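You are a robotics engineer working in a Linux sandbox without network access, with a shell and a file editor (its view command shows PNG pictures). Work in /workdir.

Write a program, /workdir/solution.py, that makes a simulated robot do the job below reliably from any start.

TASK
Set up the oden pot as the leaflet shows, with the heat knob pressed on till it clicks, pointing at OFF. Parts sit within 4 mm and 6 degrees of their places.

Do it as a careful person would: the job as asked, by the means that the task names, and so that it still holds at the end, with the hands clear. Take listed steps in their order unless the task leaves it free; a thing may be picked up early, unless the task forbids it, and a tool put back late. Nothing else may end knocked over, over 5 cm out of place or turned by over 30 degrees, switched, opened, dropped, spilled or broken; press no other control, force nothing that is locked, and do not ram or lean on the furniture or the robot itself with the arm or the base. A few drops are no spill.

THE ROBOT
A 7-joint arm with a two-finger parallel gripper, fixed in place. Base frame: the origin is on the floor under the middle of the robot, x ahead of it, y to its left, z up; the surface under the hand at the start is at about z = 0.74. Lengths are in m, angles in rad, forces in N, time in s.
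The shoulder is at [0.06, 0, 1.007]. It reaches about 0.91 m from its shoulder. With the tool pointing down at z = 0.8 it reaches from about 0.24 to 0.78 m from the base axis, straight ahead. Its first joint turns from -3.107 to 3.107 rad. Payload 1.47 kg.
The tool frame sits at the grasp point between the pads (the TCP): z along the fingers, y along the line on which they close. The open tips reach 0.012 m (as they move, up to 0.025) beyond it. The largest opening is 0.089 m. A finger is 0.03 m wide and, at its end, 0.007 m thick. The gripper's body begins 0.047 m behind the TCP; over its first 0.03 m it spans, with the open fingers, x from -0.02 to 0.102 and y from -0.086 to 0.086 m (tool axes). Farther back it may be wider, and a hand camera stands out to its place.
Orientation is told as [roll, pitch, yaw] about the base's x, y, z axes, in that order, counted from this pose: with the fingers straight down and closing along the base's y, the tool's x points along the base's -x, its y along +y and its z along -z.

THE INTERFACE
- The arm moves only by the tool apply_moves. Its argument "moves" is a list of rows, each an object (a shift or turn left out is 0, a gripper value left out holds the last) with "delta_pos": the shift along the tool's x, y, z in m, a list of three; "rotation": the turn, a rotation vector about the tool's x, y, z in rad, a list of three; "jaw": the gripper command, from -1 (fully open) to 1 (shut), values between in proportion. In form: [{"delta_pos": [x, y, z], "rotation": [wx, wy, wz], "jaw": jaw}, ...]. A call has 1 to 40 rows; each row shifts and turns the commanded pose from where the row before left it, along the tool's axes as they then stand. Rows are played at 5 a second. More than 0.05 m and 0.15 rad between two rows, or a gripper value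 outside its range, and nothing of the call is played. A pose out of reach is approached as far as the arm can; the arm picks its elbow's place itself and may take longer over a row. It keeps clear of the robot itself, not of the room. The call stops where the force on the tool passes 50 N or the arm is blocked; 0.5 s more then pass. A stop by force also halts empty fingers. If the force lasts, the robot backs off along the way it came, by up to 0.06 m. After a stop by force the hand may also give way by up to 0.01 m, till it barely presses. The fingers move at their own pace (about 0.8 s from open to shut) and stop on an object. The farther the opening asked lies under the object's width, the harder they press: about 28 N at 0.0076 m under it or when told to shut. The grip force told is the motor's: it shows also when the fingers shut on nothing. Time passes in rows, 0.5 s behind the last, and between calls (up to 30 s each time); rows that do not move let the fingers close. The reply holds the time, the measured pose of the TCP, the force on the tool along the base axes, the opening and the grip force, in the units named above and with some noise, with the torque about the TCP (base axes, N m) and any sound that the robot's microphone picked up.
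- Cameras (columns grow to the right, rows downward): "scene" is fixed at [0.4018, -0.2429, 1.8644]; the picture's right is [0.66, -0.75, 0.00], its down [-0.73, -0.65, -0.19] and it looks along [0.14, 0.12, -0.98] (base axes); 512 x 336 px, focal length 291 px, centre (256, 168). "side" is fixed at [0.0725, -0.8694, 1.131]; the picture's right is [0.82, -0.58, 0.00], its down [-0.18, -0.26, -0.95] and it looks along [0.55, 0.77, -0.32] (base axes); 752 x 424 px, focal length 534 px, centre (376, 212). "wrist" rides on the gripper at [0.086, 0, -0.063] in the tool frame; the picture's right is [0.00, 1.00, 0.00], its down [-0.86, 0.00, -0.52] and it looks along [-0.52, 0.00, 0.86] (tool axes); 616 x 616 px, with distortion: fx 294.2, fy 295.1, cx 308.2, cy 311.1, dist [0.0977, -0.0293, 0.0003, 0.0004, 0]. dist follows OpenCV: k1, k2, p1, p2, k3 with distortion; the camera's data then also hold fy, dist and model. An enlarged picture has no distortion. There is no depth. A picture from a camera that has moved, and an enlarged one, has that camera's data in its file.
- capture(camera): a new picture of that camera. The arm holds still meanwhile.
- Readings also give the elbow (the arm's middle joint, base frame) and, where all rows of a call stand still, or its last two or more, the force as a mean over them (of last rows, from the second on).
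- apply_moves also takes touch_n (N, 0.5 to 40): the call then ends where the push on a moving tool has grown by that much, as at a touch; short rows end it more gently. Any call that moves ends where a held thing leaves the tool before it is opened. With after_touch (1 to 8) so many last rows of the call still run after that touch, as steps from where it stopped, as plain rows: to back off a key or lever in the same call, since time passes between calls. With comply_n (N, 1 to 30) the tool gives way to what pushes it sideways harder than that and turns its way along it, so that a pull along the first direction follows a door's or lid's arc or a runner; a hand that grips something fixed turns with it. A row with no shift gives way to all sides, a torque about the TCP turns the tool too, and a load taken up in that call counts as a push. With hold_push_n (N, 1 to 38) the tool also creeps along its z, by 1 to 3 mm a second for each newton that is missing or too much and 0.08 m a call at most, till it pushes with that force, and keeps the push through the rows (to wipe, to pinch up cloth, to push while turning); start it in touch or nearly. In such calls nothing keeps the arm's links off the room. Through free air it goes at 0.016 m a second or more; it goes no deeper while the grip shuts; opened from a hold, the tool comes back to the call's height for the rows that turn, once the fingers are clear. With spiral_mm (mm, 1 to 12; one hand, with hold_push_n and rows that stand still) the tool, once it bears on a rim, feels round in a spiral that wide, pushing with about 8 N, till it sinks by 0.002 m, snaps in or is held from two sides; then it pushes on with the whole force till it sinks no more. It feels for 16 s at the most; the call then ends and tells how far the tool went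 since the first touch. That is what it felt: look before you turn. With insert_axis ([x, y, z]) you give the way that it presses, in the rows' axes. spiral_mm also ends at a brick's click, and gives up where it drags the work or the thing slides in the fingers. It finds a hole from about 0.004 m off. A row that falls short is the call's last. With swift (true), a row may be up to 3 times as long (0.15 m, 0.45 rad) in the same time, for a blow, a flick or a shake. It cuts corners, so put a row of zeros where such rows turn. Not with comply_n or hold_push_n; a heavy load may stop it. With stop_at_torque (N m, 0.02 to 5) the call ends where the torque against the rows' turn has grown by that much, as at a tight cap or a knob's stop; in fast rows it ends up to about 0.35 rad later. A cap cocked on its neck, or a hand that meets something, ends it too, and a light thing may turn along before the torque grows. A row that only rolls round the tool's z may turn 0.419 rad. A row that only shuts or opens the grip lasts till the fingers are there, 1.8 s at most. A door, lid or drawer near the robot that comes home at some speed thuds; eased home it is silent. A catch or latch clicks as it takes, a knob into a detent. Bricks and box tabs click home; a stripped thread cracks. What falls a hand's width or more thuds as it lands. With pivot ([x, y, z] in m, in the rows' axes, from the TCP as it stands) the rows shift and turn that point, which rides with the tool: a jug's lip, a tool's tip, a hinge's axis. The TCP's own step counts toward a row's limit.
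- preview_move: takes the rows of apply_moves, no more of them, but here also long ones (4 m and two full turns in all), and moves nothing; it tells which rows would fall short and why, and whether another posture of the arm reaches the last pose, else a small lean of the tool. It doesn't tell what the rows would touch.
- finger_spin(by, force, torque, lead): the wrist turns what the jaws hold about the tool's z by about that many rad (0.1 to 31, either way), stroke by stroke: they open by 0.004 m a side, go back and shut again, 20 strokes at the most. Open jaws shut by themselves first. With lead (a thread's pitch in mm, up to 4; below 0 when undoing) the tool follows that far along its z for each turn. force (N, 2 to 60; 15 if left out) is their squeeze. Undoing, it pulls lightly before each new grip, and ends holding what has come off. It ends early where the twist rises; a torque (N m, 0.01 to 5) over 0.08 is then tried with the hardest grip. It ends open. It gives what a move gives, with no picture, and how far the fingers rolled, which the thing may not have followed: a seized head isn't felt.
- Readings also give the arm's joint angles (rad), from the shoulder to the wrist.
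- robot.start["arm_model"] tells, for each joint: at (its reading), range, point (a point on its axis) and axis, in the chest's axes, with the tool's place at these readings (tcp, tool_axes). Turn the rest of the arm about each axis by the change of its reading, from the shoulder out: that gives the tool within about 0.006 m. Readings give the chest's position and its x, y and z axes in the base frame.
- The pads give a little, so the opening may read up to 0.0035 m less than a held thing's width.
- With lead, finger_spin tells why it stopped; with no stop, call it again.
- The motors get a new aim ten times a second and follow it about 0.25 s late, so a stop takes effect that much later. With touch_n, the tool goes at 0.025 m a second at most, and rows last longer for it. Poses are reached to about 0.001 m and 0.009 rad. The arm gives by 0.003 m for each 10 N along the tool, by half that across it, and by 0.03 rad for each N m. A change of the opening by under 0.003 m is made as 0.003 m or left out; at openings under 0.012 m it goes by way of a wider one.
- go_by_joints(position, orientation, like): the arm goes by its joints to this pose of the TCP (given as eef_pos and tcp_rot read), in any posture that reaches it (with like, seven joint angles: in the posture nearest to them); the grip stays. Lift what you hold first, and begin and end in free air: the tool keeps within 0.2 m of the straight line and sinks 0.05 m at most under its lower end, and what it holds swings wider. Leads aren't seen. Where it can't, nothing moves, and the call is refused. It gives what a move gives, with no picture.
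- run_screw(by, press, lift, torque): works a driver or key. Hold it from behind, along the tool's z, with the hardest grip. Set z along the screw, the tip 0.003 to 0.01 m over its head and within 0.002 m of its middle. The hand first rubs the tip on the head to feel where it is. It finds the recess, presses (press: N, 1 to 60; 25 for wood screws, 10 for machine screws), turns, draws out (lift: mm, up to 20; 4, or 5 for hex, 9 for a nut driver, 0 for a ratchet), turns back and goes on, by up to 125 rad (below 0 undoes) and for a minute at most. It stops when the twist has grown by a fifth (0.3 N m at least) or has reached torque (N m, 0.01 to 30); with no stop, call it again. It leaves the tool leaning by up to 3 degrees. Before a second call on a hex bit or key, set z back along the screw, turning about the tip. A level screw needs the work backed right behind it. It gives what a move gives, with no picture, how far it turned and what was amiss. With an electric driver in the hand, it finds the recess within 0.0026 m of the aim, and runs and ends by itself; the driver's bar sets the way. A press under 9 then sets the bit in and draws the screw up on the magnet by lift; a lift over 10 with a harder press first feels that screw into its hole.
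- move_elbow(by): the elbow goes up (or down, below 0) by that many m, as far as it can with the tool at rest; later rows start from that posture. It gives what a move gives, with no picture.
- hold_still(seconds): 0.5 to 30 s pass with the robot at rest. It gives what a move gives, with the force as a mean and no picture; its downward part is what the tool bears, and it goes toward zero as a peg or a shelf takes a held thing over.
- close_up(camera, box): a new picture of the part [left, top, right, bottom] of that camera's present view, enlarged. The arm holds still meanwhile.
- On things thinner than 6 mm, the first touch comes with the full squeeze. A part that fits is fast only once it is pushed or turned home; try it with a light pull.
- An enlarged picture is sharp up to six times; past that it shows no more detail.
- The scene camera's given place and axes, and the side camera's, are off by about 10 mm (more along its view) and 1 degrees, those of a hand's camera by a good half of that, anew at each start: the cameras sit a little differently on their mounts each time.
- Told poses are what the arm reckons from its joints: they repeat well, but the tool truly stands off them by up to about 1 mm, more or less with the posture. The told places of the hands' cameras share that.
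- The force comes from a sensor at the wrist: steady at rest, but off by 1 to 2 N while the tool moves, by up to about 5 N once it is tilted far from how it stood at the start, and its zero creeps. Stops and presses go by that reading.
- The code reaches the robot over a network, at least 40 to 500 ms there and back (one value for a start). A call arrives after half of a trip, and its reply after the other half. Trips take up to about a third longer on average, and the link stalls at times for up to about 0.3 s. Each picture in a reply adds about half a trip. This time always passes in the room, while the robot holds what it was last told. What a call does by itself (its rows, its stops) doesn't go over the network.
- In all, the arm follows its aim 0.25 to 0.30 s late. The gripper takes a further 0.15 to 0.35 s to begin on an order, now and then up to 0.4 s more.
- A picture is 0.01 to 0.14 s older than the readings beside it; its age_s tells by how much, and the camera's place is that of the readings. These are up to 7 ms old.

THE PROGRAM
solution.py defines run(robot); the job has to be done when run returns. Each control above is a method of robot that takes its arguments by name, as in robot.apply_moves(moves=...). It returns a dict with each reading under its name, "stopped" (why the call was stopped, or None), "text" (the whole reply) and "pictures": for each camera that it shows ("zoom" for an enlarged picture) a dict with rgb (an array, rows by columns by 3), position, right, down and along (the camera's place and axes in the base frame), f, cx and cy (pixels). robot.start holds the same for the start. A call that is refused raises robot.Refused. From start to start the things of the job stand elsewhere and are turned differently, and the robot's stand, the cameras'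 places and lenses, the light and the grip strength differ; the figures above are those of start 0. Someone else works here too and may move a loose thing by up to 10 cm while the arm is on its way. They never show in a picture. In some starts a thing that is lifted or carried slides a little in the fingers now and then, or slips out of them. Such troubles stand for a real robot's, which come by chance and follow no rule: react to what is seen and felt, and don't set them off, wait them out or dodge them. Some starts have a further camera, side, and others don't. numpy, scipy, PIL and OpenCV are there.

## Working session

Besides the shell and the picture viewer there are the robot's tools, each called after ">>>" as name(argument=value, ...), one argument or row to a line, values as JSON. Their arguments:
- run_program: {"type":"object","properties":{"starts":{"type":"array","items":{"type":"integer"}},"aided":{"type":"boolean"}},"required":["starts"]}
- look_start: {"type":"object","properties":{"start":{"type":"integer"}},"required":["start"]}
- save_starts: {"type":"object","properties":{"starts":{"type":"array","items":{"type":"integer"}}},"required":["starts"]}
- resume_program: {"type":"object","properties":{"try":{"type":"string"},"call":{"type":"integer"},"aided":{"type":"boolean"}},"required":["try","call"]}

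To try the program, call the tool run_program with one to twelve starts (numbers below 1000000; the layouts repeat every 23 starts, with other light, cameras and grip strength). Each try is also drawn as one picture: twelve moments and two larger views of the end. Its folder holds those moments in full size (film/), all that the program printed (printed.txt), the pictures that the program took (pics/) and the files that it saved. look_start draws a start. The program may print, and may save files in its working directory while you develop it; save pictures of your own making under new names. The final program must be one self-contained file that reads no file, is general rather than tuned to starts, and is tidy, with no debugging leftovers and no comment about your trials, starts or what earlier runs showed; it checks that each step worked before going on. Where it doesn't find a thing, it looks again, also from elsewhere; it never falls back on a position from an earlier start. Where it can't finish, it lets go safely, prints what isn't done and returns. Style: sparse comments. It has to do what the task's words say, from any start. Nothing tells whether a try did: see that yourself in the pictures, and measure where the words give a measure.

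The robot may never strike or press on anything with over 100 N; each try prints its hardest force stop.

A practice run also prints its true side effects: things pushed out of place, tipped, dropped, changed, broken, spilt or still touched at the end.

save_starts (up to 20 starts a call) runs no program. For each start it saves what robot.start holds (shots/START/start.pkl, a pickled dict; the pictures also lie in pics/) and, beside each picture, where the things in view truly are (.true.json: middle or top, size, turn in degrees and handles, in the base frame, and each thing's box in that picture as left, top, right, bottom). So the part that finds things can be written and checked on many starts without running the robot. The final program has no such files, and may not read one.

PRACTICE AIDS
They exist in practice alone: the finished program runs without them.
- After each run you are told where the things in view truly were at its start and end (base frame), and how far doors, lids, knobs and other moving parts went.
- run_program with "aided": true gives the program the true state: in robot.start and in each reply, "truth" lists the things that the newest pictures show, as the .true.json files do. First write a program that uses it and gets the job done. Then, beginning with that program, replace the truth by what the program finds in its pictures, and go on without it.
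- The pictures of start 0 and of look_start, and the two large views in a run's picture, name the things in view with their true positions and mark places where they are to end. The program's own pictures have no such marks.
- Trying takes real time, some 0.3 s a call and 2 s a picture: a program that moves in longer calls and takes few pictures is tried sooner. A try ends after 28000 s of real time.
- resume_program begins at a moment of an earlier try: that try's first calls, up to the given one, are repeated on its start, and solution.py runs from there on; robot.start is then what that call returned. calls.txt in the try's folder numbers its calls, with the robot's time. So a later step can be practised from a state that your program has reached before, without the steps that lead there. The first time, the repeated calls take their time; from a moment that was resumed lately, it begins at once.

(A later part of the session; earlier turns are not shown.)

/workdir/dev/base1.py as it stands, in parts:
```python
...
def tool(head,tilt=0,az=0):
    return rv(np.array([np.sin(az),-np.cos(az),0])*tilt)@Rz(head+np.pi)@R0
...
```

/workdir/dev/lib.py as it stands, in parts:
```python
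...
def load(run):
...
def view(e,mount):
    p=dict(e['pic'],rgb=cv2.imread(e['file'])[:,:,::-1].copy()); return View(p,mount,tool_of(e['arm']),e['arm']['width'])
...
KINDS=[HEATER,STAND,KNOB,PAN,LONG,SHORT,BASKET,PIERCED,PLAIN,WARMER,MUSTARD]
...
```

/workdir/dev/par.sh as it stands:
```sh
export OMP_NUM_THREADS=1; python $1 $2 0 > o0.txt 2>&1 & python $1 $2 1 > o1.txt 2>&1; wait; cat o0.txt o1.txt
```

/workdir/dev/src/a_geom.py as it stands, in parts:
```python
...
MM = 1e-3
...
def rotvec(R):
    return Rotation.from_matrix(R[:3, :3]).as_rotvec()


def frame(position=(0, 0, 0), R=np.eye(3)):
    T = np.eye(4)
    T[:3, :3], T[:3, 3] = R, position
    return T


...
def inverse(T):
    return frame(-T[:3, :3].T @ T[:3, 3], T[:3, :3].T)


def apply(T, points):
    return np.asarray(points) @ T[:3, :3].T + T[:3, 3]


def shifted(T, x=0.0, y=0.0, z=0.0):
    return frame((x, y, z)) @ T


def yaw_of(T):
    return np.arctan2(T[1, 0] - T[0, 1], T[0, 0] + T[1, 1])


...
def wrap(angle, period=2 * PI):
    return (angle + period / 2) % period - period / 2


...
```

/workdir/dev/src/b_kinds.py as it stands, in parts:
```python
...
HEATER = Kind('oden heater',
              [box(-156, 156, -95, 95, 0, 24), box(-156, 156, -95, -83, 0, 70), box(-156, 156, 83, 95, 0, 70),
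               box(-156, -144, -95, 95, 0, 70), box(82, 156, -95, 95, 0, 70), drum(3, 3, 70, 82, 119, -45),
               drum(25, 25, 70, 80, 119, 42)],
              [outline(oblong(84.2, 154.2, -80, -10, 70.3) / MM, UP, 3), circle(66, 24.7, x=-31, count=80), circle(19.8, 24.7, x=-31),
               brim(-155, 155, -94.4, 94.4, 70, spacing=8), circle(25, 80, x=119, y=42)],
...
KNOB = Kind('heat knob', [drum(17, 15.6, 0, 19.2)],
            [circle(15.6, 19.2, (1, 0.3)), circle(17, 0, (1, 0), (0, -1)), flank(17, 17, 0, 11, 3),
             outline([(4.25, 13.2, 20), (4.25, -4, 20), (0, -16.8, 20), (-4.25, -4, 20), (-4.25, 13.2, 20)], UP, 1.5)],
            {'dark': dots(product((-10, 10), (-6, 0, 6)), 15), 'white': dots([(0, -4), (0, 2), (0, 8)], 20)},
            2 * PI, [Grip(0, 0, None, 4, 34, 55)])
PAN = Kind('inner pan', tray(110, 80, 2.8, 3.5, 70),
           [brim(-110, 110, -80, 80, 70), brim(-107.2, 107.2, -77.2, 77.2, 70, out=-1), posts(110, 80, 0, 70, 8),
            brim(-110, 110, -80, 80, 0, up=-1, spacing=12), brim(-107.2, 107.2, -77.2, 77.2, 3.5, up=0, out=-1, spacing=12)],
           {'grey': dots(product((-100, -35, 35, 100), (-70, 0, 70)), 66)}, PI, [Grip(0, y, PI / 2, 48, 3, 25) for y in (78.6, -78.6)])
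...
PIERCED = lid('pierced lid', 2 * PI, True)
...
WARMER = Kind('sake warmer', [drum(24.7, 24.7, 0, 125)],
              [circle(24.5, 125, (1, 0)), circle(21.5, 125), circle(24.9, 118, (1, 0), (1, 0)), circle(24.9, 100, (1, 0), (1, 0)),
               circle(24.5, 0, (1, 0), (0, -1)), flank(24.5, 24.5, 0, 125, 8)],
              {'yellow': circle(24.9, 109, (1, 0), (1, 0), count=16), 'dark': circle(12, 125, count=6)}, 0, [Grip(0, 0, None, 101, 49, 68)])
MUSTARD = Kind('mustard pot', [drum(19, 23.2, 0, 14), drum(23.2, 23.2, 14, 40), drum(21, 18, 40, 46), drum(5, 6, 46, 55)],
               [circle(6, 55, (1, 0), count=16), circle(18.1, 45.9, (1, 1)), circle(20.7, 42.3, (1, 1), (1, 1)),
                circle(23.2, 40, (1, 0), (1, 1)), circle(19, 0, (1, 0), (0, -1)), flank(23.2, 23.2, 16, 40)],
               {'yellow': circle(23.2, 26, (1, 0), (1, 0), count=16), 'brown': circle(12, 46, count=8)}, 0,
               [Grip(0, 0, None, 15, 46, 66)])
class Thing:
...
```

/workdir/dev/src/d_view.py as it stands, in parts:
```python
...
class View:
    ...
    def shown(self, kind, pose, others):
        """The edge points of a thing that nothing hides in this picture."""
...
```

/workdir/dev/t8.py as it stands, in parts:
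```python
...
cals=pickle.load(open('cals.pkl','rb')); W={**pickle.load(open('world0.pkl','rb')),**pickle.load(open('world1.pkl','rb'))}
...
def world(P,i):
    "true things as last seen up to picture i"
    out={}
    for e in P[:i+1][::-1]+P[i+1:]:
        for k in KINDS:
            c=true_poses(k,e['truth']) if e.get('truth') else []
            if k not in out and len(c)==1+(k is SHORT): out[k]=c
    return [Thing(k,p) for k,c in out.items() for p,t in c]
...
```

```bash
cd /workdir/dev && cat > t9.py <<'E'
from t8 import *
mode=sys.argv[1]
for run in list(cals)[int(sys.argv[2])::2]:
    P=load(run); mount=cals[run]
    for e in P:
        if not e['tag'].startswith('over') or e['call']!='capture': continue
        kind=[k for k in KINDS if k.name==e['tag'].split(':')[1]][0]; i=e['i']; a=P[i-2]; v0,v=view(a,mount),view(e,mount); hold=e['hold']; PAD=frame([0,0,.012])
        if mode=='hand':
            T0,q0=fit(kind,v0.tool@hold,[v0],[],(v0.tool@PAD,np.array([.001,.0005,.001,.005,.015,.005])),spans=(.002,.001,.0006))
            before=v.tool@inverse(v0.tool)@T0; fr=(v.tool@PAD,np.array([.001,.0003,.003,.003,.03,.003]))
            tries=[(q-3*d,q,T) for d in (0,.003,.006,.01) for T,q in [fit(kind,shifted(before,z=-d),[v],[],fr,before,spans=(.002,.0012,.0008,.0005))]]
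            _,q,T=max(tries,key=lambda t:t[0]); d=inverse(v.tool@PAD)@T@inverse(before)@v.tool@PAD; d0=inverse(v0.tool@PAD)@T0@inverse(v0.tool@hold)@v0.tool@PAD
            print(kind.name[:5],run[9:],'q%.2f %.2f'%(q0,q),'ref %.1f %.1f %.1f'%(d0[0,3]/MM,d0[2,3]/MM,np.degrees(rotvec(d0)[1])),'slide %.1f %.1f %.1f'%(d[0,3]/MM,d[2,3]/MM,np.degrees(rotvec(d)[1])))
        else:
            things=world(P,i); held=Thing(kind,v.tool@hold); th=min([t for t in things if t.kind is kind],key=lambda t:np.linalg.norm(t.pose[:3,3]-held.pose[:3,3])); things=[t for t in things if t is not th]+[held]
            tk={KNOB:HEATER,PAN:HEATER,MUSTARD:HEATER,WARMER:PIERCED}.get(kind,PAN); t=[t for t in things if t.kind is tk][0]
            if np.linalg.norm(t.pose[:2,3]-held.pose[:2,3])>.15: continue
            T,q=fit(tk,t.pose,[v],[o for o in things if o is not t],(t.pose,np.array([.002,.002,1e-5,1e-5,1e-5,.01])))
            n=len(v.shown(tk,T,[o for o in things if o is not t])); spot=apply(inverse(t.pose),held.pose[:3,3]); d=v.tool[:3,:3].T@(apply(T,spot)-apply(t.pose,spot))/MM
            print(kind.name[:5],run[9:],'n%d q%.2f'%(n,q),'%.1f %.1f y%.1f'%(d[0],d[1],np.degrees(wrap(yaw_of(T)-yaw_of(t.pose)))))
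E
sh par.sh t9.py hand | sort | awk '{printf "%s%s",$0,(NR%3?" || ":"\n")}'; echo; sh par.sh t9.py target | sort | awk '{printf "%s%s",$0,(NR%4?" || ":"\n")}'
```

```text
heat  0 q0.86 0.64 ref -0.1 -0.4 0.2 slide -0.2 -1.1 1.0 || heat  1 q0.84 0.84 ref -0.0 0.5 0.0 slide 0.1 0.2 0.1 || heat  11 q0.71 0.71 ref -1.0 0.4 -0.0 slide 0.2 -1.2 -0.5
heat  2 q0.86 0.85 ref -0.5 0.6 0.3 slide -0.2 0.5 0.1 || heat  3 q0.90 0.87 ref -0.2 -0.2 0.2 slide -0.2 0.2 -0.3 || heat  4 q0.83 0.74 ref -0.4 -0.3 0.3 slide -1.1 0.9 -0.8
heat  5 q0.68 0.46 ref -1.0 -0.2 0.3 slide 0.0 1.4 -0.3 || heat  7 q0.79 0.72 ref 0.2 -0.1 0.7 slide -0.4 -0.8 -0.7 || heat  8 q0.75 0.88 ref -0.7 -0.2 0.2 slide -0.3 0.8 -0.5
inner 0 q0.64 0.76 ref 0.1 0.2 -0.0 slide 0.1 -0.4 1.4 || inner 1 q0.51 0.73 ref 0.8 -0.3 -0.0 slide -0.4 2.0 0.3 || inner 11 q0.67 0.72 ref -0.2 0.1 -0.0 slide -0.4 2.2 0.4
inner 2 q0.52 0.65 ref 0.5 -0.1 0.4 slide -0.4 1.8 0.4 || inner 3 q0.61 0.59 ref 0.9 0.1 0.3 slide -0.3 0.6 0.9 || inner 4 q0.71 0.74 ref 0.3 0.2 0.5 slide -0.9 2.2 -0.7
inner 5 q0.53 0.58 ref -0.2 0.1 -0.3 slide -0.2 1.5 0.8 || inner 7 q0.60 0.65 ref -0.5 0.5 0.2 slide -0.3 0.7 0.2 || inner 8 q0.50 0.63 ref 0.1 0.2 0.4 slide -0.2 0.7 -0.5
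long  0 q0.79 0.55 ref -0.1 -0.2 0.3 slide 0.0 -1.1 0.1 || long  1 q0.49 0.60 ref -0.0 -0.1 -0.1 slide -0.5 -4.1 1.1 || long  2 q0.46 0.53 ref -0.4 -0.6 0.3 slide 0.0 2.9 -0.9
long  3 q0.75 0.71 ref -0.2 -0.4 0.1 slide -0.4 -2.1 -0.0 || long  4 q0.92 0.92 ref -0.3 -0.4 0.2 slide 0.3 1.9 -0.4 || long  5 q0.79 0.77 ref -0.3 -0.4 0.3 slide 0.5 0.6 0.0
long  7 q0.92 0.88 ref -0.1 -0.1 -0.0 slide 0.4 -0.1 -0.3 || long  8 q0.87 0.92 ref -0.3 -0.3 0.2 slide 0.1 -1.5 0.2 || musta 0 q0.81 0.84 ref 0.0 0.5 0.0 slide 0.5 -0.0 0.3
musta 1 q0.87 0.87 ref 0.6 0.3 -0.0 slide -0.3 -0.2 -0.1 || musta 1 q0.88 0.91 ref 0.3 0.6 0.2 slide -0.2 -0.1 0.3 || musta 2 q0.85 0.79 ref -0.7 0.1 -0.0 slide -0.6 0.2 -0.2
musta 3 q0.82 0.83 ref -0.1 0.6 -0.1 slide -0.0 0.0 -0.0 || musta 4 q0.82 0.86 ref -2.0 -0.5 0.1 slide -0.3 -0.2 -0.3 || musta 8 q0.80 0.84 ref -1.0 -0.1 0.3 slide 0.3 -0.1 -0.2
musta 8 q0.85 0.89 ref -2.1 1.0 0.2 slide 0.3 -0.6 0.2 || pierc 0 q0.93 0.92 ref -0.4 0.1 -0.1 slide -0.1 -0.4 0.0 || pierc 1 q0.88 0.80 ref -0.1 -0.2 -0.2 slide 0.6 -0.9 0.6
pierc 2 q0.90 0.86 ref 0.6 0.5 0.0 slide 0.7 -0.7 -0.1 || pierc 3 q0.92 0.93 ref -1.6 -0.5 -0.4 slide 0.4 -0.2 -0.0 || pierc 4 q0.93 0.89 ref -0.1 -0.3 0.1 slide -0.8 -0.1 -0.1
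pierc 7 q0.49 0.87 ref -0.4 0.4 0.0 slide 2.0 -0.5 0.2 || pierc 8 q0.53 0.42 ref 0.2 0.1 -0.0 slide 0.8 1.7 0.1 || plain 0 q0.65 0.59 ref 0.9 -0.7 0.0 slide 0.8 0.2 0.0
plain 1 q0.88 0.87 ref 0.5 -1.0 0.3 slide -0.4 0.4 -0.1 || plain 2 q0.90 0.85 ref -0.1 0.0 -0.2 slide 0.4 -1.3 0.2 || plain 3 q0.90 0.92 ref -1.5 0.0 -0.0 slide 0.0 -0.1 0.1
plain 4 q0.90 0.86 ref -0.4 -0.1 0.1 slide -0.1 0.1 -0.0 || plain 7 q0.61 0.85 ref -0.8 0.3 0.1 slide 2.4 -0.4 0.2 || plain 8 q0.45 0.90 ref -0.9 -0.1 -0.5 slide -2.7 6.6 0.2
plain 8 q0.89 0.82 ref -0.1 -0.8 0.2 slide 0.0 0.2 0.1 || sake  0 q0.84 0.88 ref -1.5 -0.7 0.0 slide 0.1 0.2 -0.2 || sake  1 q0.81 0.86 ref -0.4 -0.5 -0.0 slide -0.3 0.4 -0.3
sake  2 q0.85 0.83 ref -0.2 -0.5 0.0 slide -0.3 -0.2 -0.1 || sake  3 q0.82 0.90 ref -0.7 -0.4 -0.1 slide -0.1 0.2 -0.2 || sake  4 q0.87 0.84 ref -0.7 -0.3 0.1 slide -0.2 0.0 -0.1
sake  7 q0.88 0.90 ref 1.6 -0.1 -0.0 slide -0.1 -0.2 0.0 || sake  8 q0.42 0.50 ref -0.5 0.7 -0.6 slide 0.1 0.4 -0.7 || short 0 q0.79 0.71 ref -1.0 -0.4 -0.3 slide -0.5 -1.9 -0.8
short 0 q0.81 0.65 ref -0.4 -0.1 0.2 slide -0.2 -1.3 -0.3 || short 1 q0.71 0.69 ref -0.4 -0.1 -0.0 slide -0.1 -0.0 -1.4 || short 1 q0.77 0.69 ref 0.2 -0.1 0.1 slide -0.0 -0.0 -1.1
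short 2 q0.57 0.56 ref -0.3 -0.3 0.1 slide -0.1 -1.2 -0.1 || short 2 q0.69 0.71 ref -0.0 -0.2 -0.2 slide -0.5 -1.0 -0.5 || short 3 q0.74 0.62 ref 0.1 -0.1 0.3 slide -0.1 -0.7 -0.1
short 3 q0.74 0.66 ref 0.1 -0.2 0.6 slide 0.2 -0.8 -0.2 || short 4 q0.68 0.72 ref 0.3 -0.3 0.3 slide -0.2 0.9 -0.3 || short 4 q0.77 0.70 ref -0.3 -0.2 -0.1 slide -0.3 1.4 -0.3
short 5 q0.64 0.76 ref 0.2 -0.1 0.1 slide -1.2 -0.9 -1.2 || short 5 q0.78 0.70 ref -0.1 -0.2 0.1 slide -0.5 -0.4 -0.1 || short 7 q0.78 0.76 ref 0.4 0.1 -0.1 slide -0.1 -0.1 -1.8
short 7 q0.83 0.71 ref 0.6 -0.0 0.2 slide 0.2 0.2 -0.8 || short 8 q0.85 0.72 ref 0.5 0.0 -0.5 slide 0.1 -1.2 0.6 || short 8 q0.87 0.80 ref 0.5 0.0 -0.5 slide -0.3 -2.0 -0.4
tofu  0 q0.82 0.56 ref -0.3 -0.2 -0.4 slide -0.6 2.5 0.4 || tofu  1 q0.84 0.87 ref -0.6 -0.1 -0.2 slide -0.3 0.3 0.0 || tofu  2 q0.86 0.78 ref 0.1 -0.2 0.6 slide -1.0 1.3 0.6
tofu  3 q0.81 0.72 ref -1.5 -0.0 0.4 slide -1.9 1.7 1.9 || tofu  3 q0.85 0.81 ref -1.5 1.0 0.5 slide -0.3 0.5 0.5 || tofu  4 q0.76 0.85 ref -0.3 0.3 0.2 slide -0.4 -1.4 0.2
tofu  4 q0.84 0.80 ref -0.3 0.4 0.1 slide -0.3 -0.6 -0.5 || tofu  7 q0.86 0.67 ref -0.2 -0.5 0.5 slide -1.4 2.9 2.1 || tofu  8 q0.75 0.76 ref -1.1 0.9 -0.1 slide -1.4 1.0 0.6

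heat  0 n208 q0.89 -0.9 1.1 y-0.4 || heat  1 n224 q0.96 1.0 0.3 y-0.4 || heat  11 n138 q0.93 -0.1 1.3 y0.2 || heat  2 n210 q0.90 -0.6 -0.4 y0.4
heat  3 n197 q0.93 0.5 -0.4 y0.4 || heat  4 n222 q0.82 0.3 -0.3 y0.1 || heat  5 n197 q0.62 0.5 2.6 y-0.2 || heat  7 n162 q0.90 0.1 -1.9 y-0.1
heat  8 n166 q0.94 0.4 -1.4 y-0.5 || inner 0 n18 q0.64 0.0 0.2 y-0.1 || inner 1 n19 q0.66 0.0 0.6 y-0.0 || inner 11 n18 q0.57 0.0 0.4 y0.4
inner 2 n20 q0.67 0.1 0.7 y0.9 || inner 3 n19 q0.46 0.0 0.1 y-0.9 || inner 4 n20 q0.68 0.3 -0.4 y-0.1 || inner 5 n19 q0.66 0.0 1.6 y-0.0
inner 7 n19 q0.66 0.0 0.9 y-0.3 || inner 8 n18 q0.64 0.0 0.3 y-0.3 || long  0 n243 q0.86 1.1 1.3 y0.2 || long  1 n302 q0.91 0.4 0.7 y0.3
long  2 n273 q0.92 0.4 -0.3 y0.3 || long  3 n292 q0.92 0.1 0.1 y0.0 || long  4 n298 q0.88 0.6 0.8 y0.2 || long  5 n291 q0.58 1.0 -0.9 y0.2
long  7 n298 q0.90 1.0 1.5 y0.0 || long  8 n281 q0.84 -0.2 -0.1 y0.1 || musta 0 n136 q0.83 0.2 0.6 y-0.4 || musta 1 n82 q0.85 0.8 -0.0 y0.2
musta 2 n123 q0.65 -0.5 -0.7 y0.3 || musta 3 n133 q0.82 -0.1 -0.4 y0.5 || musta 4 n134 q0.85 -0.2 -0.6 y-0.3 || musta 8 n88 q0.85 -0.6 -1.1 y-0.2
pierc 0 n92 q0.90 0.2 0.0 y0.1 || pierc 1 n98 q0.85 0.2 0.8 y0.1 || pierc 2 n93 q0.87 0.7 0.1 y0.3 || pierc 3 n87 q0.89 -0.2 0.4 y-0.0
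pierc 4 n65 q0.77 0.0 0.0 y0.3 || pierc 7 n56 q0.73 0.0 1.5 y-0.1 || pierc 8 n60 q0.79 -1.0 -0.7 y0.0 || plain 0 n78 q0.85 -0.4 -0.6 y0.1
plain 1 n16 q0.54 0.0 0.8 y-0.0 || plain 2 n73 q0.86 0.0 -0.3 y0.0 || plain 3 n11 q0.38 0.0 0.2 y0.0 || plain 4 n72 q0.87 -0.3 -0.5 y0.3
plain 7 n77 q0.86 1.1 1.6 y0.0 || plain 8 n12 q0.50 0.0 -0.5 y0.0 || sake  0 n143 q0.90 -1.2 0.4 y-0.2 || sake  1 n165 q0.86 0.9 0.4 y0.0
sake  2 n160 q0.89 0.2 0.1 y-0.1 || sake  3 n135 q0.74 -0.5 0.1 y0.1 || sake  4 n138 q0.74 -0.2 -0.7 y-0.1 || sake  7 n166 q0.84 1.7 -0.2 y0.2
sake  8 n128 q0.79 -0.9 -0.4 y-0.2 || short 0 n241 q0.91 -1.2 0.7 y0.1 || short 0 n242 q0.89 -0.8 0.6 y-0.0 || short 1 n269 q0.90 0.5 -0.1 y0.2
short 1 n280 q0.91 1.0 -0.1 y0.2 || short 2 n184 q0.82 0.0 -0.0 y0.3 || short 2 n248 q0.90 -0.4 0.1 y0.2 || short 3 n251 q0.91 0.1 0.3 y0.0
short 3 n268 q0.92 -0.0 0.2 y0.0 || short 4 n267 q0.86 -0.6 -0.2 y0.4 || short 4 n274 q0.80 0.4 -0.5 y0.1 || short 5 n245 q0.63 1.0 1.5 y0.1
short 5 n249 q0.59 1.0 1.2 y-0.0 || short 7 n245 q0.90 1.5 -0.7 y-0.1 || short 7 n246 q0.92 1.2 -0.8 y0.1 || short 8 n245 q0.89 -1.2 0.0 y0.1
short 8 n249 q0.93 -0.7 -0.2 y0.2 || tofu  0 n169 q0.92 -0.6 -1.0 y0.1 || tofu  1 n155 q0.85 -0.1 1.3 y0.3 || tofu  2 n181 q0.91 0.2 0.1 y0.2
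tofu  3 n159 q0.87 -0.8 0.3 y0.1 || tofu  4 n177 q0.90 0.0 -0.6 y0.4 || tofu  7 n179 q0.88 1.2 1.2 y0.1 || tofu  8 n133 q0.81 -0.9 -0.9 y-0.0
```

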